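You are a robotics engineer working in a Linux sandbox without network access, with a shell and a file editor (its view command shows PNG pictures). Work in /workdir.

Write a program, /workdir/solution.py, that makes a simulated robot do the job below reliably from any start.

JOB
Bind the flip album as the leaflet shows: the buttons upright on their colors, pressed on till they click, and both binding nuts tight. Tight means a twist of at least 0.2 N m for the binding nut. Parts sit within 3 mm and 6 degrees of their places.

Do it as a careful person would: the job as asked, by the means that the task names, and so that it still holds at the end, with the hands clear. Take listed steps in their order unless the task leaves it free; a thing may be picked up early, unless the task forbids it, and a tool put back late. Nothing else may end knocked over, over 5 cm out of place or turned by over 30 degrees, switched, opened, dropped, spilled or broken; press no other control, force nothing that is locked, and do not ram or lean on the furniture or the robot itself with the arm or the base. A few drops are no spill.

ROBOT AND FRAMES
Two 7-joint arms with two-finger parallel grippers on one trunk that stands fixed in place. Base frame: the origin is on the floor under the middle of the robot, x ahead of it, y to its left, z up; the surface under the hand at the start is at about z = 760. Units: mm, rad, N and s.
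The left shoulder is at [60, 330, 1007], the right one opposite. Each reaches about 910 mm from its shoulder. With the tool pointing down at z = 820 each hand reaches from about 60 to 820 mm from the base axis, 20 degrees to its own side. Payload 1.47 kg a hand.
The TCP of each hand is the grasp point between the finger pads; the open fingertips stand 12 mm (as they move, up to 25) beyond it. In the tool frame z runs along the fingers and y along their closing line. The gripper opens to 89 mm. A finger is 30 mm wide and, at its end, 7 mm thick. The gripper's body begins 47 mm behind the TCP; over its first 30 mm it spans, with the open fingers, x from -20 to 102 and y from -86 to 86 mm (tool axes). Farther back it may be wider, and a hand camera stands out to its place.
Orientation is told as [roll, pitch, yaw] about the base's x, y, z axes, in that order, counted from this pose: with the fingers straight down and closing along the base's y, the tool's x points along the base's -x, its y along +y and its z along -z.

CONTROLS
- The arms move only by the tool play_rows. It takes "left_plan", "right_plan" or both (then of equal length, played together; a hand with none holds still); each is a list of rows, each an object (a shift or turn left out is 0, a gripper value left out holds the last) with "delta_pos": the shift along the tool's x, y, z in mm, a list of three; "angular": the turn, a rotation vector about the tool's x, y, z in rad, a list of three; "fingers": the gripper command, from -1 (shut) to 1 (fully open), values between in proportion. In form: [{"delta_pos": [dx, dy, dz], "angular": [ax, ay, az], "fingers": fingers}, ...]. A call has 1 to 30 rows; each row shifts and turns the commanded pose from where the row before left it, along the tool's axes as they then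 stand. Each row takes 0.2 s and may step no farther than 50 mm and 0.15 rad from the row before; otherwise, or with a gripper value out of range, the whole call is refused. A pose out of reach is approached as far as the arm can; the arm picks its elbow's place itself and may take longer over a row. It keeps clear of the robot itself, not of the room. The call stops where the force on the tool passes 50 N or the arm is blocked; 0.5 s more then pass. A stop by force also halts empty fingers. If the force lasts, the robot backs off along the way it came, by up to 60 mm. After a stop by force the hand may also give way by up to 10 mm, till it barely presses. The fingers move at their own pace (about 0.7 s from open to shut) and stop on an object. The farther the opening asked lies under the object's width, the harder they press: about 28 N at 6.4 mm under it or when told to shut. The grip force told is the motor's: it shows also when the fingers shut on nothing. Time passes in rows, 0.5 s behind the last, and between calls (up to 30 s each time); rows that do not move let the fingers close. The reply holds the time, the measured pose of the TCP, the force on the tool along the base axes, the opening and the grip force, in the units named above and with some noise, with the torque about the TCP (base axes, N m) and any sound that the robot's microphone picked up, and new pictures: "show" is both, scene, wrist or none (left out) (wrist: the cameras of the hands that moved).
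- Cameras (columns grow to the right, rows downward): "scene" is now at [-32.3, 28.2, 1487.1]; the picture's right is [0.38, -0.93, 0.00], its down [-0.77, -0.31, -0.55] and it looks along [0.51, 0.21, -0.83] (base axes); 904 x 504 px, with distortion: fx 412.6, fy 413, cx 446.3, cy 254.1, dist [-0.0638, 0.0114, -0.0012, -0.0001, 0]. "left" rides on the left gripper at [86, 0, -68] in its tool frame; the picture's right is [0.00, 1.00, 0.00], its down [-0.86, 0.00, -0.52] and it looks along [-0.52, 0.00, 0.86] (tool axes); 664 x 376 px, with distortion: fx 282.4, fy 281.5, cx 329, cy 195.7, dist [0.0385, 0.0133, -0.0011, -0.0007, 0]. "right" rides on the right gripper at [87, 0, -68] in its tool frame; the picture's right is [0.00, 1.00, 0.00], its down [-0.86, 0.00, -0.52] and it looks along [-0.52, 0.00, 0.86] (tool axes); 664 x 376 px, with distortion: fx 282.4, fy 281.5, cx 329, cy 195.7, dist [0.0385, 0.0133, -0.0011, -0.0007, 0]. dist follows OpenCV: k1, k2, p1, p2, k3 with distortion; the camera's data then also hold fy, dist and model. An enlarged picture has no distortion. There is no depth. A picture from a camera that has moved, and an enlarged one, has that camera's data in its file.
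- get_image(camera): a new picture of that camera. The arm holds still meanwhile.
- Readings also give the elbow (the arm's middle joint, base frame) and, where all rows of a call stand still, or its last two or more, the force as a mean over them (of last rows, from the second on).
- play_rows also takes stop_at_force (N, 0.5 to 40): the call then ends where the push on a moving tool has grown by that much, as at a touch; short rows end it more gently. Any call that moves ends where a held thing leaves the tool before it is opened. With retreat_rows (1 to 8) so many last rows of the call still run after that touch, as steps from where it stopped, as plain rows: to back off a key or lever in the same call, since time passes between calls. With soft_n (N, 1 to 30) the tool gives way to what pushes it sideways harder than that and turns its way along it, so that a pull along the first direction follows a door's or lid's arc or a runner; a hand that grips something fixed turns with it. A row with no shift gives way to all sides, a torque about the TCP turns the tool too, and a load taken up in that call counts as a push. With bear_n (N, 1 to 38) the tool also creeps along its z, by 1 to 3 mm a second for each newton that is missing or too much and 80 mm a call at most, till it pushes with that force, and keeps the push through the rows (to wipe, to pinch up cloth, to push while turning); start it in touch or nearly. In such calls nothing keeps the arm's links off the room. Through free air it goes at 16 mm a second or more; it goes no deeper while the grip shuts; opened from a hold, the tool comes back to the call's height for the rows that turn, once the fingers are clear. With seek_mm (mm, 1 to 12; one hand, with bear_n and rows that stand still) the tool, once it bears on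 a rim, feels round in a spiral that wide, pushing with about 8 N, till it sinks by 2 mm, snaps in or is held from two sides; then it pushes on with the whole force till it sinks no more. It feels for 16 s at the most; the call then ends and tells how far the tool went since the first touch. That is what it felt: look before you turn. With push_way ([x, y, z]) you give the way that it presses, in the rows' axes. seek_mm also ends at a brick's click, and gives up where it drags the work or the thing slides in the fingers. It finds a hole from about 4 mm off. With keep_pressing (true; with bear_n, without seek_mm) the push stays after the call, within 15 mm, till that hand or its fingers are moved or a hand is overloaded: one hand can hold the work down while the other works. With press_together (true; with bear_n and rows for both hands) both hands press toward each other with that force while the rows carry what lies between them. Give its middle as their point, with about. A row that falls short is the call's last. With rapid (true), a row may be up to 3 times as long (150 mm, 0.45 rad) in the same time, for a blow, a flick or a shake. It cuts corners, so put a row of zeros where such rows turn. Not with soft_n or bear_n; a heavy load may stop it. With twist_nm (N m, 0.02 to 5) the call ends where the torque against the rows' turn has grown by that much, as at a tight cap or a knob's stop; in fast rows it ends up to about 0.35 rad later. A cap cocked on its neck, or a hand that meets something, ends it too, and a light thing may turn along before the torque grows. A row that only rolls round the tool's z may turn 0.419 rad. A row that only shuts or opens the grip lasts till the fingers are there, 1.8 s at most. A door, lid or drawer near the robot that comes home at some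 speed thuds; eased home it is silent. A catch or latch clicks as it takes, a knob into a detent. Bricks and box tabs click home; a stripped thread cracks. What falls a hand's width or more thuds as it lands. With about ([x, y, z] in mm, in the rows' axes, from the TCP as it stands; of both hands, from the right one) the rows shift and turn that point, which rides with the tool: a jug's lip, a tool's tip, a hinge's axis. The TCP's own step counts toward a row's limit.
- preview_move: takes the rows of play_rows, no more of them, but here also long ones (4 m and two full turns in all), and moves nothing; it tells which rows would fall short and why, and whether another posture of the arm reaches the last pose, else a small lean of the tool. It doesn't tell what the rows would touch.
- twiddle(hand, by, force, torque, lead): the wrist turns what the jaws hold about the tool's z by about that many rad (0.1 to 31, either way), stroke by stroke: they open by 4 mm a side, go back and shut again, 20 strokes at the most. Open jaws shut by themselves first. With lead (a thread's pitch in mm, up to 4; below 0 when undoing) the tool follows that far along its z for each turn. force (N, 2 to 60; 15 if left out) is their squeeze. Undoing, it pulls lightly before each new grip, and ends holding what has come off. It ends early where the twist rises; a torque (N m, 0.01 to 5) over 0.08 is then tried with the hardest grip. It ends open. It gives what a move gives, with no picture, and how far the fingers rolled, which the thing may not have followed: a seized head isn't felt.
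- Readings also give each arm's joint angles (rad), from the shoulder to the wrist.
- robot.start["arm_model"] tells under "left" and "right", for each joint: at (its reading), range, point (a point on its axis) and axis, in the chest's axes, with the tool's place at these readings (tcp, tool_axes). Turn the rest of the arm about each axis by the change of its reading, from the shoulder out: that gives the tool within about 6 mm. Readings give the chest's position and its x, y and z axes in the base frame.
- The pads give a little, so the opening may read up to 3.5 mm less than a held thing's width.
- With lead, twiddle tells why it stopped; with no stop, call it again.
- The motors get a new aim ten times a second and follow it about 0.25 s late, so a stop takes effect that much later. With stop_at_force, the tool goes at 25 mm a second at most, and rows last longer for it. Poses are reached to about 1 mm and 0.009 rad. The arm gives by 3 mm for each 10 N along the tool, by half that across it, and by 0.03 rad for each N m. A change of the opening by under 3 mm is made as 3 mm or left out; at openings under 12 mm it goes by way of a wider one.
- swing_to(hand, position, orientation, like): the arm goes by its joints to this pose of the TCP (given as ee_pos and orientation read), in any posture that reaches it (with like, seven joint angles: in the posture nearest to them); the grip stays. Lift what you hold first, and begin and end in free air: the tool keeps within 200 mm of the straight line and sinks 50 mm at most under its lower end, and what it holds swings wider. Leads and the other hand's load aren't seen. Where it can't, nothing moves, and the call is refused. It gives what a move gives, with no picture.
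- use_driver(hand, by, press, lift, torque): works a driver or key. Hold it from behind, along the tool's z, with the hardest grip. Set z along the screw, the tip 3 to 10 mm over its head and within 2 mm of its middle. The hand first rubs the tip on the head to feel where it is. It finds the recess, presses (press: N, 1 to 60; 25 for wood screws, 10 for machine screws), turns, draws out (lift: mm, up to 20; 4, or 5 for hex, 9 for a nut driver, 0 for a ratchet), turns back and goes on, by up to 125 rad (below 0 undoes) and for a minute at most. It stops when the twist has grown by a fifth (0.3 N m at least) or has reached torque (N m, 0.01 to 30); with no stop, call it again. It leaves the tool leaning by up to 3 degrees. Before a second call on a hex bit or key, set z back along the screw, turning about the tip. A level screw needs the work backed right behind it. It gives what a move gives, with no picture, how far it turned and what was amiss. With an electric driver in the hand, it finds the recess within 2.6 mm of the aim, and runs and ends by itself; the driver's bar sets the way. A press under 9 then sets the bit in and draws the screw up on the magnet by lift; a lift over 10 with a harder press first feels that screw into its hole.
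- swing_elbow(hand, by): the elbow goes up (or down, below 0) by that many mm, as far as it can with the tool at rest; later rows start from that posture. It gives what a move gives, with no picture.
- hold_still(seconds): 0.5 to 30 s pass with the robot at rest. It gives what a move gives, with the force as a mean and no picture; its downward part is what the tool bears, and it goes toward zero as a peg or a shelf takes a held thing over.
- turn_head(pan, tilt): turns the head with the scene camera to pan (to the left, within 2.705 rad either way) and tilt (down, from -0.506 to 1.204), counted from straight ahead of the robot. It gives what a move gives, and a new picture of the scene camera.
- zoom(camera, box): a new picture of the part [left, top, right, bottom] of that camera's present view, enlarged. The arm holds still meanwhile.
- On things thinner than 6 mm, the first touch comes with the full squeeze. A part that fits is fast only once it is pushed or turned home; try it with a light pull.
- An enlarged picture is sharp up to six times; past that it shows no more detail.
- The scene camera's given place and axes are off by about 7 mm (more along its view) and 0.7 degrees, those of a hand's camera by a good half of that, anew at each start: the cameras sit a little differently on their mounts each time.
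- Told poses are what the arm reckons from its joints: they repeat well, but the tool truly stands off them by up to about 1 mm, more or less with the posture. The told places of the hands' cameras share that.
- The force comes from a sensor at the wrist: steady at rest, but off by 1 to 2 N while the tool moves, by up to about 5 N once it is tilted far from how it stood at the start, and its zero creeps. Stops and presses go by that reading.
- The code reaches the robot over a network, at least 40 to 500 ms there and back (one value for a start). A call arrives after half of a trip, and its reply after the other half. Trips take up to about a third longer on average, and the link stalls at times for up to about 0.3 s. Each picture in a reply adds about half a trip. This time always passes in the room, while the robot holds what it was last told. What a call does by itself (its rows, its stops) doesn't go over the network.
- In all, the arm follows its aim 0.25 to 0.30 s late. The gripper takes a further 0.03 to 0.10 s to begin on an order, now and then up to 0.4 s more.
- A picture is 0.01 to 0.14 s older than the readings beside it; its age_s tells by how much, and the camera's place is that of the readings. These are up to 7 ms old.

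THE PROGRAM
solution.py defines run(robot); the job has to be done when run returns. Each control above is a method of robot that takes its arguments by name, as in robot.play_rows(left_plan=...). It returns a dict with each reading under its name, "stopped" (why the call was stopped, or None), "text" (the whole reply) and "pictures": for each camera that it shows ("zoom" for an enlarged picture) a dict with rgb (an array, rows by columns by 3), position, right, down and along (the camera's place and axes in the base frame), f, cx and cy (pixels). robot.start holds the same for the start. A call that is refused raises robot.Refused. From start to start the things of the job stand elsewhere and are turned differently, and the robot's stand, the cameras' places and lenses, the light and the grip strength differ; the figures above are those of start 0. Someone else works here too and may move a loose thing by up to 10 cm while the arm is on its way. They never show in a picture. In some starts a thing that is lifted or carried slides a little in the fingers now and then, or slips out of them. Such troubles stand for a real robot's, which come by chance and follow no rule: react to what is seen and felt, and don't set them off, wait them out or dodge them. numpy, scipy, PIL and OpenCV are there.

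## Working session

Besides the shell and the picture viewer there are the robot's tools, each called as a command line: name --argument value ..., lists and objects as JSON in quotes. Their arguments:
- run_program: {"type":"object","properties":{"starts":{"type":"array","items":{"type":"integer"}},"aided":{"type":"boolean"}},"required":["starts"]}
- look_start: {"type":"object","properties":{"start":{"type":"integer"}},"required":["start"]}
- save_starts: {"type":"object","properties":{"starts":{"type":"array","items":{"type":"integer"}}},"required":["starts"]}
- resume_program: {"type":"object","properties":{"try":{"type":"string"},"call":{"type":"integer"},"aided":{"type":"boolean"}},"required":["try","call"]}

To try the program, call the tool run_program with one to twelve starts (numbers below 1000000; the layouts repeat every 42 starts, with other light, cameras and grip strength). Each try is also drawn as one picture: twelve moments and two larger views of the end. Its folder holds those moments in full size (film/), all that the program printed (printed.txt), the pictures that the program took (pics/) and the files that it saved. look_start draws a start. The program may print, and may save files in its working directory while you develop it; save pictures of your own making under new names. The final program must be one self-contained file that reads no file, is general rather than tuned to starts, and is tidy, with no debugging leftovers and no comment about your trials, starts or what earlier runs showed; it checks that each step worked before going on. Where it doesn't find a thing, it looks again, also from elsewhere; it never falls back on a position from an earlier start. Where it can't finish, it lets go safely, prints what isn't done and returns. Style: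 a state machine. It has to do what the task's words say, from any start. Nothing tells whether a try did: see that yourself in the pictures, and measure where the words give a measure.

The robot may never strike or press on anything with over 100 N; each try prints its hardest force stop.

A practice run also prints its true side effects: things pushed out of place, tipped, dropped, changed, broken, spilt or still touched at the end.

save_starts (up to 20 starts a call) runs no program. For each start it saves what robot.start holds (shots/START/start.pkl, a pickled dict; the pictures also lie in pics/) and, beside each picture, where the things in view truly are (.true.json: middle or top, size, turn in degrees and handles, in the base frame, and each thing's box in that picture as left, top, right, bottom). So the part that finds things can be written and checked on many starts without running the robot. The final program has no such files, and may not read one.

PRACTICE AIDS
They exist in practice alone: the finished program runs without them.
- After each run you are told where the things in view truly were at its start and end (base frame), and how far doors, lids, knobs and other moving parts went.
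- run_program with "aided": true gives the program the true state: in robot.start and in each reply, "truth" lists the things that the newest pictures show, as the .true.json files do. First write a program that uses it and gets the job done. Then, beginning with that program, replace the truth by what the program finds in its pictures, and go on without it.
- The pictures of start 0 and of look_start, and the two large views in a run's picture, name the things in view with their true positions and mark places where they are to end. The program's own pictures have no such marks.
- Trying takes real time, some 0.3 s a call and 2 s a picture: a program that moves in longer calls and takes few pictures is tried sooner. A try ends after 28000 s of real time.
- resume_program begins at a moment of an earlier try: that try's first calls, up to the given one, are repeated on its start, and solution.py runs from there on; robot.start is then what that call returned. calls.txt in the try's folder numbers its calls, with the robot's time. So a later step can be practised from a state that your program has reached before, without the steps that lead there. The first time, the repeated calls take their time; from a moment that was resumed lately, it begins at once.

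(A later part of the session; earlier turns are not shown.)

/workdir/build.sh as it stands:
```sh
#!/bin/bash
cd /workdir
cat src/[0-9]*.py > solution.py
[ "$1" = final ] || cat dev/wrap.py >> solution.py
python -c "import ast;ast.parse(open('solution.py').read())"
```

```bash
cd /workdir; cat src/40_survey* dev/wrap.py
```

```text
# ---------------------------------------------------------------- finding the board and the parts

Sighting = namedtuple('Sighting', 'score part view')
Hint = namedtuple('Hint', 'value kind pose chart')
BOARD_SPREAD = (10, 10, 10, 0.012, 0.012, 0.02)


def find_board(view):
    """The board's pose in a wide picture, or None."""
    middle = view.slid(view.camera @ level(0, 0, 1), BOARD_Z)
    T, score = locate(view, board_outline, [level(*middle[:3, 3])], 400, np.radians(np.arange(-20, 21)),
                      BOARD_SPREAD, step=5.0)
    return T if score > 0.75 else None


def fit_board(views, board):
    """Fits the board's rim against the dark table."""
    tones = [view.tone for view in views]
    for view in views:
        view.tone = toned(np.minimum(view.rgb, 0.25 * np.percentile(view.rgb, 85, axis=(0, 1))), 1.0)
    board, _ = refine(views, lambda _, eye: board_outline(eye), board, BOARD_SPREAD, (25, 20, 14, 10, 6, 4, 2))
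    for view, tone in zip(views, tones):
        view.tone = tone
    return refine(views, lambda _, eye: board_outline(eye), board, BOARD_SPREAD, (1.5, 1.0))[0]


def measure(view, part, within, yaws, guesses=None):
    """Fits a part within so many mm of its pose and near one of these turns, and also from the other guessed
    poses. By default those are the leans at which it may lie, tried only if it doesn't fit well."""
    kind, T = part.kind, part.pose
    step = max(0.5 if kind.round else 0.8, 1.3 * view.mm_per_pixel(T[:3, 3]))
    fit = locate(view, kind.outline, [T], within, yaws, kind.spread, step)
    if not kind.round and tilt_of(T) < 0.02:
        flat = locate(view, kind.outline, [T], within, yaws, (2, 2, 0.4, 0.003, 0.003, 0.03), step)
        flat = refine([view], lambda _, eye: kind.outline(eye), flat[0], kind.spread, (0.5 * step,))
        fit = flat if flat[1] > fit[1] - 0.02 else fit
    if guesses is None and fit[1] < kind.least_score + 0.1:
        guesses = [pose(part.middle, lean) @ level(0, 0, kind.depth / 2, yaw_of(T)) for lean in ((0, 0, 0), *kind.leans)]
    if guesses:
        other = locate(view, kind.outline, guesses, within, yaws, kind.spread, step, tries=6)
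        fit = other if other[1] > fit[1] + 0.03 else fit
    in_sight = view.shows(view.project(moved(fit[0], kind.body[::7]))).mean()
    return Sighting(fit[1] * min(1.0, in_sight / 0.7), Part(kind, fit[0]), view)


def measure_load(hand):
    """The pose of the part in a hand, which may have slid or turned between the fingers; None if it doesn't show."""
    part, tool = hand.carried, hand.pose
    kind, pads = part.kind, moved(tool, (0, 0, fingertip(hand.opening) - 3))
    slips = [pose(pads + sink * tool[:3, 2], angle * tool[:3, 1]) @ pose(-pads) @ part.pose
             for sink, angle in product((-1.5, 0, 1.5, 3, 4.5), kind.swings)]
    score, seen, _ = measure(hand.view(part.body, 8), part, 7, kind.yaws(0.2 if kind.round else 0.05), slips)
    T = seen.pose
    if len(kind.holes):
        views = [hand.view(moved(T, [hole]), 8) for hole in kind.holes]
        T, score = refine(views, lambda _, eye: kind.outline(eye), T, (1, 1, 1, 0.01, 0.004, 0.01), (1.2, 0.8, 0.5, 0.3))
    return T if score >= kind.least_score - 0.15 else None


def find_mark(hand, outline, T, within, depth=0.01):
    """Where a mark of the album shows in a close picture: within so many mm of T, and about depth off its plane."""
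    view = hand.view(moved(T, outline(np.zeros(3))[0]), within)
    found, score = locate(view, outline, [T], within, (0.0,), (2, 2, depth, 0.001, 0.001, 0.001), step=0.3, tries=6)
    if score < 0.6:
        raise Setback('the album does not show clearly')
    return found[:3, 3]


def find_album(hand, bench, within):
    """The album's pose, from its marks."""
    album, marks = bench.album, bench.marks()
    if bench.seat().kind in BUTTONS:
        found = [find_mark(hand, field_outline, marks[0], min(within, 10), 0.5)]
    else:
        found = [find_mark(hand, tip_outline, mark, within) for mark in marks]
    places = moved(np.linalg.inv(album), [mark[:3, 3] for mark in marks])
    if len(found) == 2:
        eye, across = (hand.pose @ hand.mount)[:3, 3], found[1] - found[0]
        found = eye + (found - eye) * 2 * POST_Y / np.linalg.norm(across)
        album = level(0, 0, 0, np.arctan2(-across[0], across[1]))
    album = shifted(album, (found - moved(album, places)).mean(0))
    if abs(album[2, 3] - ALBUM_Z) > 4:
        raise Setback('the album does not sit in its jig')
    return album


def find_clutter(view, bench, part):
    """Points on what lies round a part on the dark table, beside or behind the board."""
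    frame, half, eye = level(*part.pose[:2, 3], CLUTTER_Z), 45, view.camera[:3, 3]
    flat, shown = view.flattened(frame, (half, half), 1.0)
    places = moved(frame, np.dstack([*np.indices(shown.shape) - half, np.zeros(shown.shape)]))
    rays = places[:, :, None] + (eye - places)[:, :, None] * span(-10, 20, 2)[:, None] / (eye[2] - CLUTTER_Z)
    bare = shown & (bench.relief().room(rays, 2) > 0) & (moved(np.linalg.inv(bench.board), places)[..., 0] > -BOARD_HALF[0])
    lit = bare & (flat.mean(2) > 0.27 * np.percentile(view.rgb.mean(2), 92))
    return places[cv2.morphologyEx(lit.astype(np.uint8), cv2.MORPH_OPEN, np.ones((3, 3))) > 0]


def settled(sighting, relief, within):
    """The part slid along the line of sight till it rests on something, if that is within so many mm."""
    _, part, view = sighting
    T = part.pose
    if tilt_of(T) < 0.05:
        T = levelled(T)
    shifts = sorted(np.arange(-within, within + 0.1, 0.25), key=abs)
    body = part.kind.body[::7] * (0.9, 0.9, 1)
    for U in (view.slid(T, T[2, 3] + shift) for shift in shifts):
        if abs(relief.room(moved(U, body))) <= 0.15:
            return Part(part.kind, U)
    return Part(part.kind, T)


class Chart:
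    """What one view shows of a stretch of the workplace, seen from above in the plane of the parts' tops."""
    STEP = 1.25

    def __init__(self, view, relief, middle, half):
        self.view, self.relief = view, relief
        self.frame = relief.board @ level(*middle, 11)
        self.eye = moved(np.linalg.inv(self.frame), view.camera[:3, 3])
        flat, self.shown = view.flattened(self.frame, half, self.STEP)
        self.field = edge_field(flat, self.shown)
        bare, shown = view.flattened(relief.board, np.array(BOARD_HALF) - 5, 4.0)
        self.wood = np.median(bare[shown] if shown.any() else flat.reshape(-1, 3), axis=0) + 4
        self.colour, self.light = self.coloured(flat)
        cells = np.moveaxis(np.indices(self.shown.shape), 0, -1) - np.array(self.shown.shape) // 2
        self.places = moved(self.frame, np.dstack([cells * self.STEP, np.zeros(self.shown.shape)]))
        self.open = self.shown & (middle[0] + cells[..., 0] * self.STEP < WALL_X)

    def coloured(self, rgb):
        share = (rgb + 4.0) / self.wood
        return share[..., :2] / share.mean(-1, keepdims=True), share.mean(-1)

    def cover(self, part):
        """Leaves what this part hides out of the search for colours."""
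        hull = cv2.convexHull(self.view.project(part.body[::7]).astype(np.int32))
        mask = cv2.fillConvexPoly(np.zeros_like(self.view.hidden), hull, 1)
        self.open &= cv2.remap(mask, self.view.project(self.places).astype(np.float32), None, cv2.INTER_NEAREST) == 0

    def matches(self, outline, yaws, count, gap, bonus=0.0):
        score, yaw = match(self.field, self.STEP, outline, yaws, self.eye)
        return [(value, self.frame @ level(x, y, 0, yaw[cell]))
                for value, x, y, cell in peaks((score + bonus) * self.open, self.STEP, gap, count) if value > 0.25]

    def sheet_hints(self):
        for value, T in self.matches(lambda _: box(0, 0, 0, 29, 60), HALF_ROUND, 5, 40):
            bands = [self.view.flattened(T @ level(s * POST_X, 0, 0), (6, 30), 2.0)[0] for s in (-1, 1)]
            colours = [self.coloured(np.median(band, axis=(0, 1)))[0] for band in bands]
            for kind in {min([BACK_COVER, *SHEETS], key=lambda kind: kind.unlike(colour)) for colour in colours}:
                yield Hint(value - min(map(kind.unlike, colours)), kind, T, self)

    def hints(self, kind):
        if kind is SPACER:
            for value, T in self.matches(SPACER.outline, HALF_ROUND, 8, 12):
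                strip = self.view.flattened(T, (3, 50), 2.0)[0]
                if self.coloured(np.percentile(strip, 75, axis=(0, 1)))[1] < 0.6:
                    yield Hint(value, kind, T, self)
            return
        alike = np.exp(-(kind.unlike(self.colour) / 0.13) ** 2) * (self.light > 0.12) * self.open
        disc = cv2.getStructuringElement(cv2.MORPH_ELLIPSE, (2 * round(kind.radius / self.STEP) + 1,) * 2)
        share = cv2.filter2D(alike.astype(np.float32), -1, disc / disc.sum())
        rim = lambda eye: drum(eye, kind.radius, 0, -min(kind.depth, 9))
        for value, T in self.matches(rim, (0.0,), 4, 22, 0.6 * share):
            if value > 0.6:
                yield Hint(value, kind, T, self)

    def fitted(self, kind, T):
        """Fits a part whose top shows at T; it is taken to lie on what the line of sight meets first."""
        for z in np.arange(ALBUM_Z + POST_HEIGHT, TABLE_Z, -1.0):
            top = self.view.slid(T, z + kind.depth)
            if np.median(self.relief.heights(moved(top, ring(4, 6)))) >= z:
                break
        if kind.round:
            return measure(self.view, Part(kind, top), 7, kind.yaws(np.pi))
        flips = np.arange(0, kind.period, np.pi)
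        return measure(self.view, Part(kind, top), 4, np.add.outer(flips, kind.yaws(0.05)).ravel())


def same_place(a, b):
    """Whether two parts lie so that they can only be one and the same thing."""
    return (a.kind.round == b.kind.round and isinstance(a.kind, Sheet) == isinstance(b.kind, Sheet)
            and np.linalg.norm(a.middle[:2] - b.middle[:2]) < (14 if a.kind.round else 10)
            and abs(a.middle[2] - b.middle[2]) < 20)


def confirmed(hints, wanted, known):
    """Follows up the hints, best first, till the wanted parts are found for sure. Known parts are passed by."""
    fits, kept = [], []
    for hint in sorted(hints, key=lambda hint: -hint.value):
        kind = hint.kind
        sure = [s for s in kept if s.part.kind is kind and s.score >= kind.least_score + 0.1]
        tried = [other for other, _ in fits if other.kind is kind]
        if len(sure) >= wanted[kind] or len(tried) >= wanted[kind] + 5 or any(apart(hint.pose, o.pose) < 8 for o in tried):
            continue
        fits.append((hint, hint.chart.fitted(kind, hint.pose)))
        kept = []
        for _, sighting in sorted(fits, key=lambda fit: fit[0].kind.least_score - fit[1].score - 0.4 * fit[0].value):
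            part, others = sighting.part, [s.part for s in kept]
            if (sighting.score >= part.kind.least_score and sum(o.kind is part.kind for o in others) < wanted[part.kind]
                    and not any(same_place(part, other) for other in others + known)):
                kept.append(sighting)
    return kept


def sightings(charts, wanted, known):
    """The wanted parts (so many of each kind) that the charts show, apart from the known ones."""
    hints = [hint for chart in charts if set(wanted) & set(SHEETS) for hint in chart.sheet_hints()]
    hints += [hint for chart in charts if SPACER in wanted for hint in chart.hints(SPACER)]
    found = confirmed(hints, wanted, known)
    for chart, part in product(charts, known + [sighting.part for sighting in found]):
        if part.kind is not SHEETS[-1]:
            chart.cover(part)
    return found + confirmed([hint for chart, kind in product(charts, wanted) if kind.round
                              for hint in chart.hints(kind)], wanted, known)




# ================================================================ development wrapper
import pickle, time, traceback, builtins
print = builtins.print
np.set_printoptions(precision=2, suppress=True, linewidth=220)
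_log = open('log.txt', 'w')
_job = None
_views = []
def log(*a):
    builtins.print(f"{_job.link.now['t']:7.1f}", *a, file=_log, flush=True)
def desc(T): return f'{T[:3,3]} yaw {np.degrees(yaw_of(T)):.1f} lean {np.round(np.degrees(lean_of(T)[:2]),1)}'
def truth_of(part):
    n = part.kind.name
    tt = [t for t in (_job.link.now.get('truth') or []) if t['name'].split()[0] == n.split()[0] or n in t['name']]
    if not tt: return ''
    c = part.middle + (part.pose[:3, 2] * 3 if 'page' in n else part.pose[:3, 2] * 2.2 if 'cover' in n else 0)
    t = min(tt, key=lambda t: np.linalg.norm(c - t['centre']))
    return f"| err {c - t['centre']} true yaw {t['yaw']} tilt {t['tilt']}"
def keep(tag, view, kind, T):
    _views.append(dict(tag=tag, t=_job.link.now['t'], jpg=cv2.imencode('.png', view.rgb)[1], camera=view.camera, f=view.f, centre=view.centre,
                       hidden=cv2.imencode('.png', view.hidden)[1], kind=kind, T=T, done=_job.bench.done, album=_job.bench.album, truth=_job.link.now.get('truth'), tool=_job.hand.pose, opening=_job.hand.opening))
_measure, _find_album, _sightings, _find_mark = measure, find_album, sightings, find_mark
_quiet = [False]
def measure(view, part, *a, **k):
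    s = _measure(view, part, *a, **k)
    if not _quiet[0]:
        d = np.linalg.inv(part.pose) @ s.part.pose
        log(f'   measure#{len(_views)}', part.kind.name, f'{s.score:.2f}', 'shift', s.part.pose[:3, 3] - part.pose[:3, 3], f'turn {np.degrees(turn_of(d))}', desc(s.part.pose), truth_of(s.part))
        keep('measure', view, part.kind.name, (part.pose, s.part.pose))
    return s
def find_mark(hand, outline, T, *within):
    global locate
    l0 = locate
    def l1(view, *a, **k):
        o = l0(view, *a, **k)
        log(f'   mark#{len(_views)} {o[1]:.2f} shift', o[0][:3, 3] - T[:3, 3]); keep('mark', view, outline.__name__, (T, o[0])); return o
    locate = l1
    try: return _find_mark(hand, outline, T, *within)
    finally: locate = l0
def find_album(hand, bench, within):
    T = _find_album(hand, bench, within)
    log('   album shift', T[:3, 3] - bench.album[:3, 3], desc(T))
    return T
_refine = refine
def refine(views, outline, T, spread, reaches):
    o = _refine(views, outline, T, spread, reaches)
    if tuple(reaches) == (0.8, 0.5, 0.3):
        k = _job.hand.load.kind
        log(f'   holes#{len(_views)} {o[1]:.2f} shift', o[0][:3, 3] - T[:3, 3], 'turn', np.degrees(turn_of(np.linalg.inv(T) @ o[0])), truth_of(Part(k, o[0])))
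        for v in views: keep('holes', v, k.name, (T, o[0]))
    return o
def sightings(charts, wanted, known):
    _quiet[0] = True
    try: out = _sightings(charts, wanted, known)
    finally: _quiet[0] = False
    log(f'   sightings#{len(_views)}', len(out), 'of', sum(wanted.values()), 'missing', [k.name for k in wanted - Counter(s.part.kind for s in out)])
    for s in out:
        if len(out) < 6 or s.part.kind.round: log('      ', s.part.kind.name, f'{s.score:.2f}', desc(np.linalg.inv(_job.bench.board) @ s.part.pose))
    for c in charts: keep('chart', c.view, 'chart', (c.relief.board, c.frame))
    return out
def run(robot):
    global _job, print
    job = _job = Job(robot)
    call = job.link.call
    ncalls = [0]
    def logged(control, **k):
        r = call(control, **k); ncalls[0] += 1
        h = next((n for n in ('left', 'right') if n + '_plan' in k or k.get('hand') == n), None)
        if h:
            log(f'      c{ncalls[0]}', control[:4], h[0], len(k.get(h + '_plan', [])), k.get('stop_at_force', k.get('twist_nm', '')), np.array(r[h + '_ee_pos']), np.array(r[h + '_orientation']), 'F', np.array(r[h + '_ft_force']), 'w', r[h + '_gripper_width'], r[h + '_grasp_force'],
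                r.get('heard') or '', f"T {r[h + '_torque']}" if 'twist_nm' in k or control == 'twiddle' else '', r.get('fingers rolled', ''), (r['stopped'] or '')[:110])
        return r
    job.link.call = logged
    def traced(name):
        f = getattr(job, name)
        def g():
            log(name.upper(), f'step {job.bench.done if job.bench else -1} (after call {ncalls[0]})')
            t0 = time.process_time()
            try: nxt = f()
            except Setback as e:
                log('!! SETBACK', e); raise
            if name == 'choose' and job.plan and job.bench.done < 18:
                p = job.plan; g_ = p.grasp
                log('   plan', p.part.kind.name, g_.hand.name, 'binds' if p.binds else 'RELAY', 'gap', g_.gap, 'w', g_.width, 'G', desc(g_.tool @ DOWN), 'tool', desc(p.part.pose @ g_.tool @ DOWN), 'goal', desc(p.goal), f'cpu {time.process_time()-t0:.1f}')
            if name == 'calibrate': pass
            return nxt
        return g
    for name in 'survey register choose look pick carry unload slide set_down align insert press push start_nut tighten let_go check search recover give_up finish'.split():
        if hasattr(job, name): setattr(job, name, traced(name))
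    print_ = print
    print = lambda *a: None if str(a[0]).startswith('Setback') else print_(*a)
    try: job.run()
    except Exception:
        log(traceback.format_exc()); print(traceback.format_exc()[-600:])
    log('END', job.bench and job.bench.done)
    pickle.dump(_views, open('views.pkl', 'wb'))
```

```bash
cd /workdir; ./build.sh; ls; ls runs 2>/dev/null | tail -5; cat dev/lg.sh; cat dev/sum.py
```

```text
build.sh
dev
pics
runs
shots
solution.py
src
start0
026_start5
027_start0
027_start2
027_start5
027_start9
#!/bin/bash
# lg.sh run t0 t1 [width]
awk -v a=$2 -v b=$3 '$1>=a && $1<=b' /workdir/runs/$1/log.txt | sed 's/  */ /g; s/\[ /[/g; s/ \]/]/g; s/stopped in row \([0-9]*\) ([a-z]* hand): the force on the tool changed.*/TOUCH r\1/; s/ play / /; s/ (after call/ (c/' | cut -c1-${4:-190}
import sys,glob,re
run=sys.argv[1]
for d in sorted(glob.glob(f'/workdir/runs/{run}_start*'),key=lambda d:int(d.split('start')[-1])):
    try: L=open(d+'/log.txt').read().split('\n')
    except Exception: print(d,'no log'); continue
    step=0; out=[]
    for l in L:
        m=re.search(r' step (-?\d+)',l)
        if m: step=int(m[1])
        if 'SETBACK' in l: out.append(f"{l.split()[0]}/{step}:{l.split('SETBACK')[1][:60]}")
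        if 'Error' in l: out.append(l[:100])
    print(d.split('_')[-1],[l.strip() for l in L if ' END' in l],len(out),' |'.join(out[:int(sys.argv[2]) if len(sys.argv)>2 else 8]))
```

run_program --starts '[5,7,1]' --aided true

```text
start 5: the program ran to its end; ended at 1248 s after 517 calls; force stops 0; side effects: none; picture: runs/028_start5/film.png
truly, at the start (base frame, mm): spacer strip middle [537.0, -240.0, 778.0], turned -90.0 degrees; green album page middle [573.0, 245.0, 779.0], turned -90.0 degrees; spacer strip middle [581.0, -240.0, 778.0], turned -90.0 degrees; cream album page middle [677.0, 400.0, 779.0], turned -90.0 degrees; spacer strip middle [625.0, -240.0, 778.0], turned -90.0 degrees; purple album page middle [573.0, -85.0, 779.0], turned -90.0 degrees; spacer strip middle [669.0, -240.0, 778.0], turned -90.0 degrees; orange album page middle [573.0, 400.0, 779.0], turned -90.0 degrees; spacer strip middle [713.0, -240.0, 778.0], turned -90.0 degrees; album front cover middle [677.0, 245.0, 778.0], turned -90.0 degrees; washer middle [545.0, 110.0, 776.0], turned -90.0 degrees; washer middle [545.0, 50.0, 776.0], turned -90.0 degrees; pumpkin button middle [503.0, -193.0, 768.0], turned -24.0 degrees; ghost button middle [725.0, 3.0, 771.0], turned 40.0 degrees; cat button middle [632.0, -36.0, 771.0], turned -51.0 degrees; bat button middle [755.0, -300.0, 765.0], turned -137.0 degrees
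truly, at the end (base frame, mm): green album page middle [625.0, 80.0, 791.0], turned -90.0 degrees; spacer strip middle [645.0, 79.0, 800.0], turned 90.0 degrees; cream album page middle [625.0, 80.0, 799.0], turned -90.0 degrees; spacer strip middle [645.0, 80.0, 784.0], turned 90.0 degrees; purple album page middle [625.0, 80.0, 807.0], turned -90.0 degrees; spacer strip middle [645.0, 79.0, 792.0], turned 90.0 degrees; orange album page middle [624.0, 79.0, 815.0], turned -90.0 degrees; album front cover middle [624.0, 79.0, 822.0], turned -89.0 degrees; washer middle [644.0, 119.0, 823.0], turned -4.0 degrees; washer middle [644.0, 40.0, 823.0], turned -95.0 degrees; pumpkin button middle [611.0, 121.0, 827.0], turned -89.0 degrees; ghost button middle [611.0, 93.0, 827.0], turned -90.0 degrees; cat button middle [612.0, 65.0, 827.0], turned -90.0 degrees; bat button middle [612.0, 37.0, 827.0], turned -90.0 degrees; binding nut middle [645.0, 40.0, 834.0], turned 80.0 degrees; binding nut middle [645.0, 120.0, 834.0], turned -54.0 degrees
The album is bound.

start 7: the program ran to its end; ended at 937 s after 536 calls; force stops 0; side effects: none; picture: runs/028_start7/film.png
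truly, at the start (base frame, mm): spacer strip middle [487.0, -340.0, 778.0], turned -90.0 degrees; green album page middle [523.0, 145.0, 779.0], turned -90.0 degrees; spacer strip middle [531.0, -340.0, 778.0], turned -90.0 degrees; cream album page middle [627.0, 300.0, 779.0], turned -90.0 degrees; spacer strip middle [575.0, -340.0, 778.0], turned -90.0 degrees; purple album page middle [523.0, -185.0, 779.0], turned -90.0 degrees; spacer strip middle [619.0, -340.0, 778.0], turned -90.0 degrees; orange album page middle [523.0, 300.0, 779.0], turned -90.0 degrees; spacer strip middle [663.0, -340.0, 778.0], turned -90.0 degrees; album front cover middle [627.0, 145.0, 778.0], turned -90.0 degrees; washer middle [495.0, 10.0, 776.0], turned -90.0 degrees; washer middle [495.0, -50.0, 776.0], turned -90.0 degrees; pumpkin button middle [694.0, -181.0, 770.0], turned 145.0 degrees; ghost button middle [457.0, -162.0, 770.0], turned 45.0 degrees; cat button middle [585.0, -212.0, 771.0], turned 28.0 degrees; bat button middle [694.0, -109.0, 770.0], turned -102.0 degrees
truly, at the end (base frame, mm): spacer strip middle [596.0, -20.0, 815.0], turned -90.0 degrees; green album page middle [576.0, -19.0, 791.0], turned -90.0 degrees; spacer strip middle [595.0, -19.0, 799.0], turned -90.0 degrees; cream album page middle [576.0, -20.0, 799.0], turned -90.0 degrees; spacer strip middle [596.0, -19.0, 784.0], turned -90.0 degrees; purple album page middle [575.0, -19.0, 806.0], turned -90.0 degrees; spacer strip middle [596.0, -19.0, 792.0], turned -90.0 degrees; orange album page middle [576.0, -19.0, 814.0], turned -90.0 degrees; spacer strip middle [595.0, -19.0, 807.0], turned -90.0 degrees; album front cover middle [576.0, -19.0, 822.0], turned -90.0 degrees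; washer middle [596.0, 21.0, 823.0], turned -39.0 degrees; washer middle [596.0, -59.0, 823.0], turned 6.0 degrees; pumpkin button middle [563.0, 23.0, 826.0], turned -90.0 degrees; ghost button middle [563.0, -5.0, 826.0], turned -90.0 degrees; cat button middle [563.0, -33.0, 826.0], turned -90.0 degrees; bat button middle [563.0, -61.0, 826.0], turned -90.0 degrees
Not done: nut, nut

start 1: the program ran to its end; ended at 1393 s after 605 calls; force stops 0; side effects: none; picture: runs/028_start1/film.png
truly, at the start (base frame, mm): spacer strip middle [387.0, -140.0, 778.0], turned -90.0 degrees; green album page middle [423.0, 345.0, 779.0], turned -90.0 degrees; spacer strip middle [431.0, -140.0, 778.0], turned -90.0 degrees; cream album page middle [527.0, 500.0, 779.0], turned -90.0 degrees; spacer strip middle [475.0, -140.0, 778.0], turned -90.0 degrees; purple album page middle [423.0, 15.0, 779.0], turned -90.0 degrees; spacer strip middle [519.0, -140.0, 778.0], turned -90.0 degrees; orange album page middle [423.0, 500.0, 779.0], turned -90.0 degrees; spacer strip middle [563.0, -140.0, 778.0], turned -90.0 degrees; album front cover middle [527.0, 345.0, 778.0], turned -90.0 degrees; washer middle [395.0, 210.0, 776.0], turned -90.0 degrees; washer middle [395.0, 150.0, 776.0], turned -90.0 degrees; pumpkin button middle [508.0, 73.0, 771.0], turned 131.0 degrees; ghost button middle [582.0, -20.0, 771.0], turned 95.0 degrees; cat button middle [601.0, 102.0, 768.0], turned 57.0 degrees; bat button middle [593.0, 43.0, 770.0], turned -15.0 degrees
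truly, at the end (base frame, mm): spacer strip middle [494.0, 179.0, 816.0], turned -90.0 degrees; green album page middle [474.0, 180.0, 791.0], turned -90.0 degrees; spacer strip middle [494.0, 180.0, 800.0], turned -90.0 degrees; cream album page middle [474.0, 180.0, 799.0], turned -90.0 degrees; spacer strip middle [495.0, 180.0, 784.0], turned -90.0 degrees; purple album page middle [474.0, 180.0, 807.0], turned -90.0 degrees; spacer strip middle [495.0, 180.0, 792.0], turned -90.0 degrees; orange album page middle [474.0, 180.0, 815.0], turned -90.0 degrees; spacer strip middle [494.0, 180.0, 808.0], turned -90.0 degrees; album front cover middle [474.0, 180.0, 822.0], turned -91.0 degrees; washer middle [494.0, 219.0, 823.0], turned 62.0 degrees; washer middle [495.0, 140.0, 823.0], turned 51.0 degrees; pumpkin button middle [462.0, 222.0, 827.0], turned -90.0 degrees; ghost button middle [462.0, 194.0, 827.0], turned -91.0 degrees; cat button middle [461.0, 166.0, 827.0], turned -90.0 degrees; bat button middle [461.0, 138.0, 827.0], turned -91.0 degrees
The album is bound.
```

```bash
cd /workdir; python dev/sum.py 028 30; grep -n "TIGHTEN" runs/028_start*/log.txt
```

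```text
start1 ['1393.2 END 18'] 0 
start5 ['1247.9 END 18'] 0 
start7 ['937.0 END 16'] 17 101.3/1: the green page slipped out of the fingers |301.8/5: the purple page slipped out of the fingers |468.6/8: the spacer did not go on |722.4/13: the bat button slipped out of the fingers |901.5/16: the left arm fell short |903.0/16: the left arm fell short |904.0/16: the left arm fell short |905.0/16: the left arm fell short |907.8/16: the left arm fell short |910.6/16: the left arm fell short |913.9/16: the left arm fell short |919.0/16: the left arm fell short |920.5/16: the left arm fell short |921.7/16: the left arm fell short |924.4/16: the left arm fell short |927.3/16: the left arm fell short |930.7/16: the left arm fell short
runs/028_start1/log.txt:663:  734.2 TIGHTEN step 16 (after call 447)
runs/028_start1/log.txt:696:  927.8 TIGHTEN step 16 (after call 478)
runs/028_start1/log.txt:729: 1022.9 TIGHTEN step 16 (after call 509)
runs/028_start1/log.txt:787: 1143.5 TIGHTEN step 17 (after call 554)
runs/028_start1/log.txt:820: 1337.9 TIGHTEN step 17 (after call 585)
runs/028_start5/log.txt:674:  874.3 TIGHTEN step 16 (after call 458)
runs/028_start5/log.txt:726: 1083.5 TIGHTEN step 17 (after call 497)
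```

View /workdir/runs/028_start7/film.png

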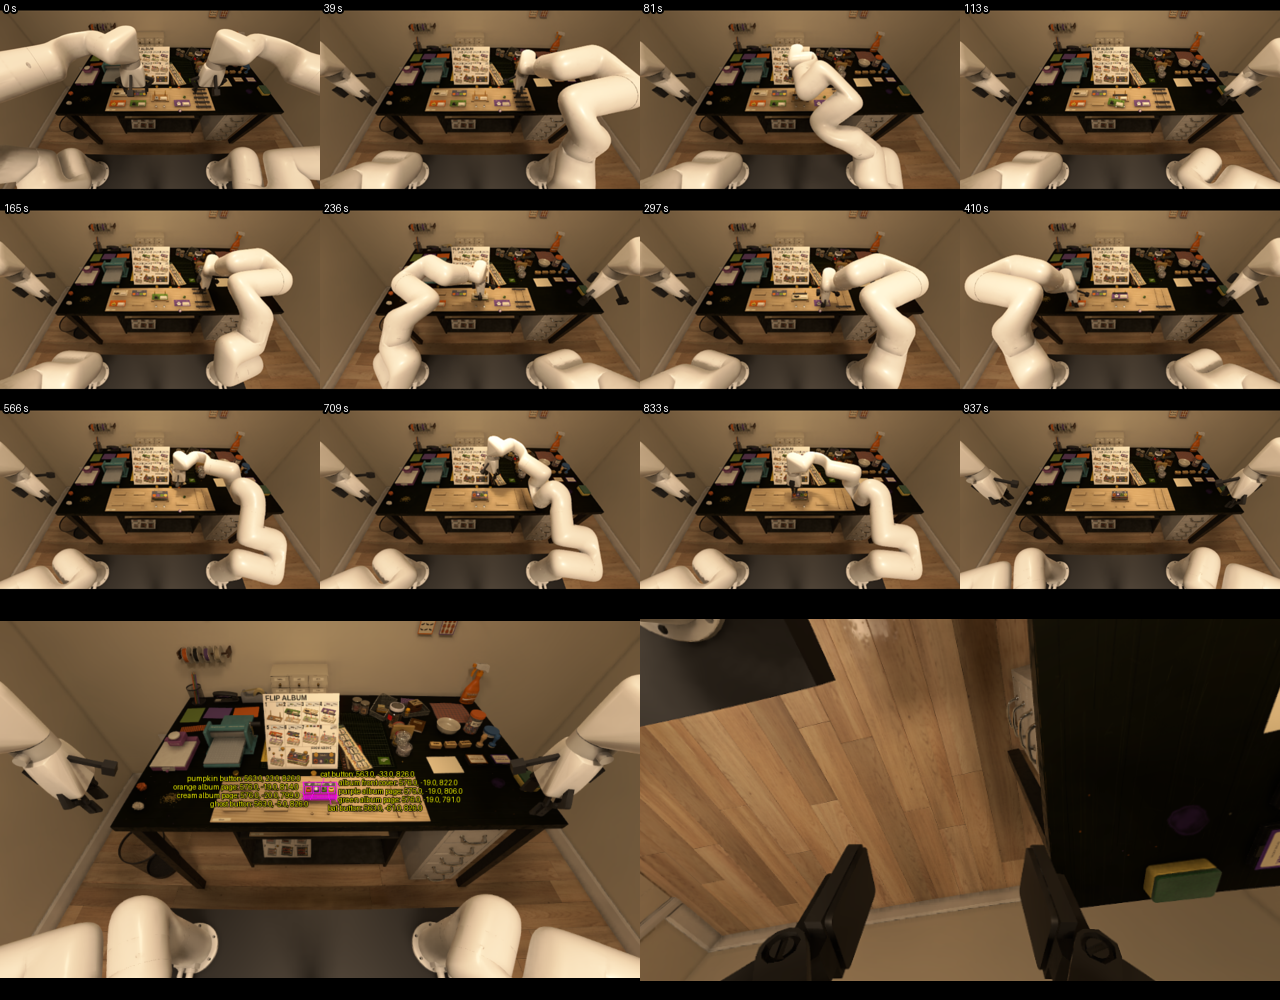

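```bash
cd /workdir; dev/lg.sh 028_start7 860 937 230
```

```text
 863.5 c490 r 15 [579.9 -59.2 866.8] [0. 0.01 2.88] F [0.2 0. 0.2] w 16.0 17.7 
 863.5 ALIGN step 15 (c 490)
 863.5 measure#98 washer 0.74 shift [-0.64 0.08 -1.17] turn [-1.27 -1.37 0.03] [579.44 -59.25 846.57] yaw 105.7 lean [1.5 -1.2] | err [0.48 -0.2 -2.23] true yaw 10.0 tilt 1
 863.5 mark#99 0.87 shift [-0.67 0.6 0.]
 863.5 mark#100 0.93 shift [-0.64 1.7 0.]
 863.5 album shift [0.3 0.22 1.52] [575.54 -19.48 778.89] yaw 0.2 lean [0. 0.]
 863.5 INSERT step 15 (c 493)
 865.3 c494 r 2 [596.4 -58.6 866.7] [0.04 -0.01 2.88] F [-0.3 -0.1 0.2] w 16.0 18.3 
 867.6 c495 r 8 3.0 [596.4 -58.5 862.3] [0.04 -0.01 2.88] F [-0.1 -0.3 0.2] w 16.0 18.2 
 869.4 c496 r 6 3.0 [596.6 -58.6 859.] [0.04 -0.01 2.88] F [-0.1 -0.2 0.4] w 16.0 18.2 
 871.7 c497 r 8 3.0 [596.7 -59.6 850.9] [0.04 -0.01 2.87] F [0.2 0. 0.3] w 16.0 17.9 
 871.7 SLIDE step 15 (c 497)
 873.9 c498 r 8 4.0 [596.1 -59.9 844.9] [0.04 -0.01 2.87] F [-0.1 -0.2 -0.1] w 16.0 17.7 
 876.0 c499 r 7 4.0 [596.6 -59.4 844.7] [0.04 -0.01 2.87] F [0.2 -0.1 1.1] w 16.0 18.0 TOUCH r6
 876.0 LET_GO step 15 (c 499)
 877.0 c500 r 1 [596.5 -59.4 844.9] [0.04 -0.01 2.87] F [-0.1 -0.3 0.8] w 21.3 0.0 
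 878.7 c501 r 5 [596.4 -59.2 877.3] [0.04 -0.01 2.87] F [0.1 -0.3 0.] w 21.3 0.1 
 878.7 CHECK step 15 (c 501)
 880.2 c502 r 4 [575.8 -54.1 932.5] [-0. 0. 2.88] F [0.5 -0.3 0.2] w 69.7 0.1 
 880.2 measure#101 washer 0.84 shift [0.8 -0.19 1.43] turn [-0.01 -0.65 -0.01] [596.45 -59.61 823.72] yaw 0.1 lean [-0. -0.7] | err [0.47 -0.61 -1.08] true yaw 6.0 tilt 0
 880.2 CHOOSE step 16 (c 503)
 880.2 plan nut right binds gap 12 w 24.8 G [-1.57 0.42 15.79] yaw -15.0 lean [-1.2 -4.4] tool [687.66 3.98 802.6] yaw -10.8 lean [-0.9 -4.5] goal [595.43 20.58 843.09] yaw 15.2 lean [0. 0.] cpu 0.1
 880.2 LOOK step 16 (c 503)
 886.4 c504 r 26 [689. -9.1 897.7] [0.13 -0.16 -0.2] F [0.1 -0.2 -0.2] w 69.7 0.0 
 886.4 measure#102 nut 0.77 shift [5.61 0.53 -7.78] turn [-0.08 0.6 0.34] [694.87 4.21 779.02] yaw 4.5 lean [-0.1 0.6] 
 886.4 CHOOSE step 16 (c 505)
 886.4 plan nut left binds gap 12 w 24.8 G [-1.63 0. 15.79] yaw 0.0 lean [0. -4.6] tool [693.25 4.08 794.81] yaw 4.5 lean [0.4 -4.6] goal [595.43 20.58 843.09] yaw -59.8 lean [0. 0.] cpu 0.0
 886.4 LOOK step 16 (c 505)
 892.9 c506 r 28 [330.3 -541. 1058.9] [-0. 0.01 -1.8] F [-0.1 -0.2 0.4] w 69.7 0.0 
 899.2 c507 l 28 [693.7 16.6 887.7] [-0.1 -0.17 0.09] F [0.2 0.2 -0.6] w 70.0 0.0 
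 899.2 measure#103 nut 0.76 shift [1.39 0.88 1.49] turn [-0.2 0.02 -0.03] [696.26 5.08 780.51] yaw 4.5 lean [-0.2 0.] 
 899.2 CHOOSE step 16 (c 508)
 899.2 plan nut left binds gap 12 w 24.8 G [-1.63 0. 15.79] yaw 0.0 lean [0. -4.6] tool [694.48 4.98 796.55] yaw 4.5 lean [0.4 -4.6] goal [595.43 20.58 845.] yaw -59.8 lean [0. 0.] cpu 0.0
 899.2 PICK step 16 (c 508)
 901.5 c509 l 4 [693.4 7.7 846.3] [-0.04 -0.11 0.08] F [0.5 0.3 0.] w 37.2 0.0 
 901.5 !! SETBACK the left arm fell short
 901.5 RECOVER step 16 (c 509)
 901.5 CHOOSE step 16 (c 509)
 901.5 plan nut left binds gap 12 w 24.8 G [-1.63 0. 15.79] yaw 0.0 lean [0. -4.6] tool [694.48 4.98 796.55] yaw 4.5 lean [0.4 -4.6] goal [595.43 20.58 845.] yaw -59.8 lean [0. 0.] cpu 0.0
 901.5 LOOK step 16 (c 509)
 903.0 c510 l 3 [694.1 10.3 858.5] [-0.04 -0.11 0.08] F [0.6 0.5 -0.6] w 70.0 0.1 
 903.0 !! SETBACK the left arm fell short
 903.0 RECOVER step 16 (c 510)
 903.0 CHOOSE step 16 (c 510)
 903.0 plan nut left binds gap 12 w 24.8 G [-1.63 0. 15.79] yaw 0.0 lean [0. -4.6] tool [694.48 4.98 796.55] yaw 4.5 lean [0.4 -4.6] goal [595.43 20.58 845.] yaw -59.8 lean [0. 0.] cpu 0.0
 903.0 LOOK step 16 (c 510)
 904.0 c511 l 3 [694.2 11.4 868.8] [-0.04 -0.11 0.09] F [0.5 0.4 -0.6] w 70.0 0.1 
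 904.0 !! SETBACK the left arm fell short
 904.0 RECOVER step 16 (c 511)
 904.0 CHOOSE step 16 (c 511)
 904.0 plan nut left binds gap 12 w 24.8 G [-1.63 0. 15.79] yaw 0.0 lean [0. -4.6] tool [694.48 4.98 796.55] yaw 4.5 lean [0.4 -4.6] goal [595.43 20.58 845.] yaw -59.8 lean [0. 0.] cpu 0.0
 904.0 LOOK step 16 (c 511)
 905.0 c512 l 2 [694.4 12. 877.4] [-0.04 -0.12 0.09] F [0.7 0.3 -0.6] w 70.0 0.2 
 905.0 !! SETBACK the left arm fell short
 905.0 RECOVER step 16 (c 512)
 905.0 CHOOSE step 16 (c 512)
 905.0 plan nut left binds gap 12 w 24.8 G [-1.63 0. 15.79] yaw 0.0 lean [0. -4.6] tool [694.48 4.98 796.55] yaw 4.5 lean [0.4 -4.6] goal [595.43 20.58 845.] yaw -59.8 lean [0. 0.] cpu 0.0
 905.0 LOOK step 16 (c 512)
 906.0 c513 l 2 [694.1 12.9 885.6] [-0.04 -0.11 0.09] F [0.6 0.4 -0.7] w 70.0 0.1 
 906.0 measure#104 nut 0.79 shift [0.11 -0.1 0.15] turn [-0.06 0.14 0.01] [696.21 5.01 780.92] yaw 4.5 lean [-0.1 0.1] 
 906.0 CHOOSE step 16 (c 514)
 906.0 plan nut left binds gap 12 w 24.8 G [-1.63 0. 15.79] yaw 0.0 lean [0. -4.6] tool [694.59 4.88 796.71] yaw 4.5 lean [0.4 -4.6] goal [595.43 20.58 845.] yaw -59.8 lean [0. 0.] cpu 0.0
 906.0 PICK step 16 (c 514)
 907.8 c515 l 4 [694.4 13.6 878.2] [-0.04 -0.12 0.09] F [0.4 0.4 -0.4] w 37.2 0.2 
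 907.8 !! SETBACK the left arm fell short
 907.8 RECOVER step 16 (c 515)
 907.8 CHOOSE step 16 (c 515)
 907.8 plan nut left binds gap 12 w 24.8 G [-1.63 0. 15.79] yaw 0.0 lean [0. -4.6] tool [694.59 4.88 796.71] yaw 4.5 lean [0.4 -4.6] goal [595.43 20.58 845.] yaw -59.8 lean [0. 0.] cpu 0.0
 907.8 LOOK step 16 (c 515)
 908.8 c516 l 2 [694.3 14.9 887.4] [-0.04 -0.12 0.1] F [0.4 0.7 -0.3] w 70.0 0.0 
 908.8 measure#105 nut 0.74 shift [0.02 -0.13 0.23] turn [0.08 0.08 0.] [696.23 4.88 781.15] yaw 4.5 lean [0.1 0.1] 
 908.8 CHOOSE step 16 (c 517)
 908.8 plan nut left binds gap 12 w 24.8 G [-1.63 0. 15.79] yaw 0.0 lean [0. -4.6] tool [694.75 4.74 796.69] yaw 4.5 lean [0.4 -4.6] goal [595.43 20.58 845.] yaw -59.8 lean [0. 0.] cpu 0.0
 908.8 PICK step 16 (c 517)
 910.6 c518 l 4 [694.5 14.7 880.9] [-0.04 -0.12 0.1] F [0.3 0.4 -0.5] w 37.2 0.1 
 910.6 !! SETBACK the left arm fell short
 910.6 RECOVER step 16 (c 518)
 910.6 CHOOSE step 16 (c 518)
 910.6 plan nut left binds gap 12 w 24.8 G [-1.63 0. 15.79] yaw 0.0 lean [0. -4.6] tool [694.75 4.74 796.69] yaw 4.5 lean [0.4 -4.6] goal [595.43 20.58 845.] yaw -59.8 lean [0. 0.] cpu 0.0
 910.6 LOOK step 16 (c 518)
 912.2 c519 l 2 [694.2 16.1 889.] [-0.04 -0.12 0.1] F [0.5 0.3 -0.7] w 70.0 0.1 
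 912.2 measure#106 nut 0.77 shift [-0.04 0.2 0.04] turn [-0.02 0.06 -0.05] [696.33 5.06 780.94] yaw 4.5 lean [-0. 0.1] 
 912.2 CHOOSE step 16 (c 520)
 912.2 plan nut left binds gap 12 w 24.8 G [-1.63 0. 15.79] yaw 0.0 lean [0. -4.6] tool [694.71 4.93 796.73] yaw 4.5 lean [0.4 -4.6] goal [595.43 20.58 845.] yaw -59.8 lean [0. 0.] cpu 0.0
 912.2 PICK step 16 (c 520)
 913.9 c521 l 4 [694.3 15.9 882.5] [-0.04 -0.12 0.1] F [0.7 0.4 -0.7] w 37.2 0.0 
 913.9 !! SETBACK the left arm fell short
 913.9 RECOVER step 16 (c 521)
 913.9 CHOOSE step 16 (c 521)
 913.9 plan nut left binds gap 12 w 24.8 G [-1.63 0. 15.79] yaw 0.0 lean [0. -4.6] tool [694.71 4.93 796.73] yaw 4.5 lean [0.4 -4.6] goal [595.43 20.58 845.] yaw -59.8 lean [0. 0.] cpu 0.0
 913.9 LOOK step 16 (c 521)
 915.9 c522 l 2 [695.8 16.6 889.4] [-0.1 -0.16 0.09] F [0.6 -0.1 -0.5] w 70.0 0.0 
 915.9 measure#107 nut 0.75 shift [0.06 -0.29 -0.05] turn [0. 0.06 0.08] [696.39 4.77 780.89] yaw 4.6 lean [-0. 0.1] 
 915.9 CHOOSE step 16 (c 523)
 915.9 plan nut left binds gap 12 w 24.8 G [-1.63 0. 15.79] yaw 0.0 lean [0. -4.6] tool [694.77 4.64 796.68] yaw 4.6 lean [0.4 -4.6] goal [595.43 20.58 845.] yaw -59.8 lean [0. 0.] cpu 0.0
 915.9 PICK step 16 (c 523)
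 919.0 c524 l 4 [695.6 10. 848.1] [-0.04 -0.11 0.08] F [0.4 0.3 -0.4] w 37.2 0.1 
 919.0 !! SETBACK the left arm fell short
 919.0 RECOVER step 16 (c 524)
 919.0 CHOOSE step 16 (c 524)
 919.0 plan nut left binds gap 12 w 24.8 G [-1.63 0. 15.79] yaw 0.0 lean [0. -4.6] tool [694.77 4.64 796.68] yaw 4.6 lean [0.4 -4.6] goal [595.43 20.58 845.] yaw -59.8 lean [0. 0.] cpu 0.0
 919.0 LOOK step 16 (c 524)
 920.5 c525 l 3 [695. 10.4 860.4] [-0.04 -0.11 0.08] F [0.5 0.4 -0.6] w 70.0 0.1 
 920.5 !! SETBACK the left arm fell short
 920.5 RECOVER step 16 (c 525)
 920.5 CHOOSE step 16 (c 525)
 920.5 plan nut left binds gap 12 w 24.8 G [-1.63 0. 15.79] yaw 0.0 lean [0. -4.6] tool [694.77 4.64 796.68] yaw 4.6 lean [0.4 -4.6] goal [595.43 20.58 845.] yaw -59.8 lean [0. 0.] cpu 0.1
 920.5 LOOK step 16 (c 525)
 921.7 c526 l 3 [695.1 12.3 870.4] [-0.04 -0.11 0.08] F [0.5 0.3 -0.7] w 70.0 0.0 
 921.7 !! SETBACK the left arm fell short
 921.7 RECOVER step 16 (c 526)
 921.7 CHOOSE step 16 (c 526)
 921.7 plan nut left binds gap 12 w 24.8 G [-1.63 0. 15.79] yaw 0.0 lean [0. -4.6] tool [694.77 4.64 796.68] yaw 4.6 lean [0.4 -4.6] goal [595.43 20.58 845.] yaw -59.8 lean [0. 0.] cpu 0.0
 921.7 LOOK step 16 (c 526)
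 922.6 c527 l 2 [695.3 14.5 881.1] [-0.04 -0.12 0.09] F [0.6 0.2 -0.6] w 70.0 0.1 
 922.6 measure#108 nut 0.77 shift [-0.02 0.15 -0.02] turn [-0.15 -0.04 -0.01] [696.37 4.92 780.87] yaw 4.6 lean [-0.2 -0.1] 
 922.6 CHOOSE step 16 (c 528)
 922.6 plan nut left binds gap 12 w 24.8 G [-1.63 0. 15.79] yaw 0.0 lean [0. -4.6] tool [694.75 4.79 796.66] yaw 4.6 lean [0.4 -4.6] goal [595.43 20.58 845.] yaw -59.8 lean [0. 0.] cpu 0.0
 922.6 PICK step 16 (c 528)
 924.4 c529 l 4 [695.7 14.4 875.7] [-0.04 -0.12 0.09] F [0.8 0.4 -0.5] w 37.2 0.1 
 924.4 !! SETBACK the left arm fell short
 924.4 RECOVER step 16 (c 529)
 924.4 CHOOSE step 16 (c 529)
 924.4 plan nut left binds gap 12 w 24.8 G [-1.63 0. 15.79] yaw 0.0 lean [0. -4.6] tool [694.75 4.79 796.66] yaw 4.6 lean [0.4 -4.6] goal [595.43 20.58 845.] yaw -59.8 lean [0. 0.] cpu 0.1
 924.4 LOOK step 16 (c 529)
 925.4 c530 l 2 [695.2 15.2 883.5] [-0.04 -0.12 0.09] F [0.4 0.4 -0.3] w 70.0 0.0 
 925.4 measure#109 nut 0.75 shift [0.14 0.17 -0.12] turn [-0.05 -0.08 -0.04] [696.51 5.09 780.75] yaw 4.5 lean [-0. -0.1] 
 925.4 CHOOSE step 16 (c 531)
 925.4 plan nut left binds gap 12 w 24.8 G [-1.63 0. 15.79] yaw 0.0 lean [0. -4.6] tool [694.89 4.96 796.54] yaw 4.5 lean [0.4 -4.6] goal [595.43 20.58 845.] yaw -59.8 lean [0. 0.] cpu 0.0
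 925.4 PICK step 16 (c 531)
 927.3 c532 l 4 [695.3 16. 877.8] [-0.04 -0.11 0.1] F [0.6 0.1 -0.6] w 37.2 0.1 
 927.3 !! SETBACK the left arm fell short
 927.3 RECOVER step 16 (c 532)
 927.3 CHOOSE step 16 (c 532)
 927.3 plan nut left binds gap 12 w 24.8 G [-1.63 0. 15.79] yaw 0.0 lean [0. -4.6] tool [694.89 4.96 796.54] yaw 4.5 lean [0.4 -4.6] goal [595.43 20.58 845.] yaw -59.8 lean [0. 0.] cpu 0.0
 927.3 LOOK step 16 (c 532)
 928.9 c533 l 2 [695.4 16.5 885.6] [-0.04 -0.11 0.1] F [0.6 0.1 -0.6] w 70.0 0.0 
 928.9 measure#110 nut 0.75 shift [-0.12 0.08 0.13] turn [-0.08 0.01 0.] [696.38 5.17 780.87] yaw 4.5 lean [-0.1 0.] 
 928.9 CHOOSE step 16 (c 534)
 928.9 plan nut left binds gap 12 w 24.8 G [-1.63 0. 15.79] yaw 0.0 lean [0. -4.6] tool [694.76 5.04 796.66] yaw 4.5 lean [0.4 -4.6] goal [595.43 20.58 845.] yaw -59.8 lean [0. 0.] cpu 0.0
 928.9 PICK step 16 (c 534)
 930.7 c535 l 4 [695.5 16.3 879.3] [-0.04 -0.11 0.1] F [0.5 0.3 -0.7] w 37.2 0.1 
 930.7 !! SETBACK the left arm fell short
 930.7 GIVE_UP step 16 (c 535)
 937.0 c536 l 28 [330.3 539.6 1062.3] [-0. -0.01 1.8] F [0.4 0.6 -0.6] w 37.2 0.0 
 937.0 END 16
```

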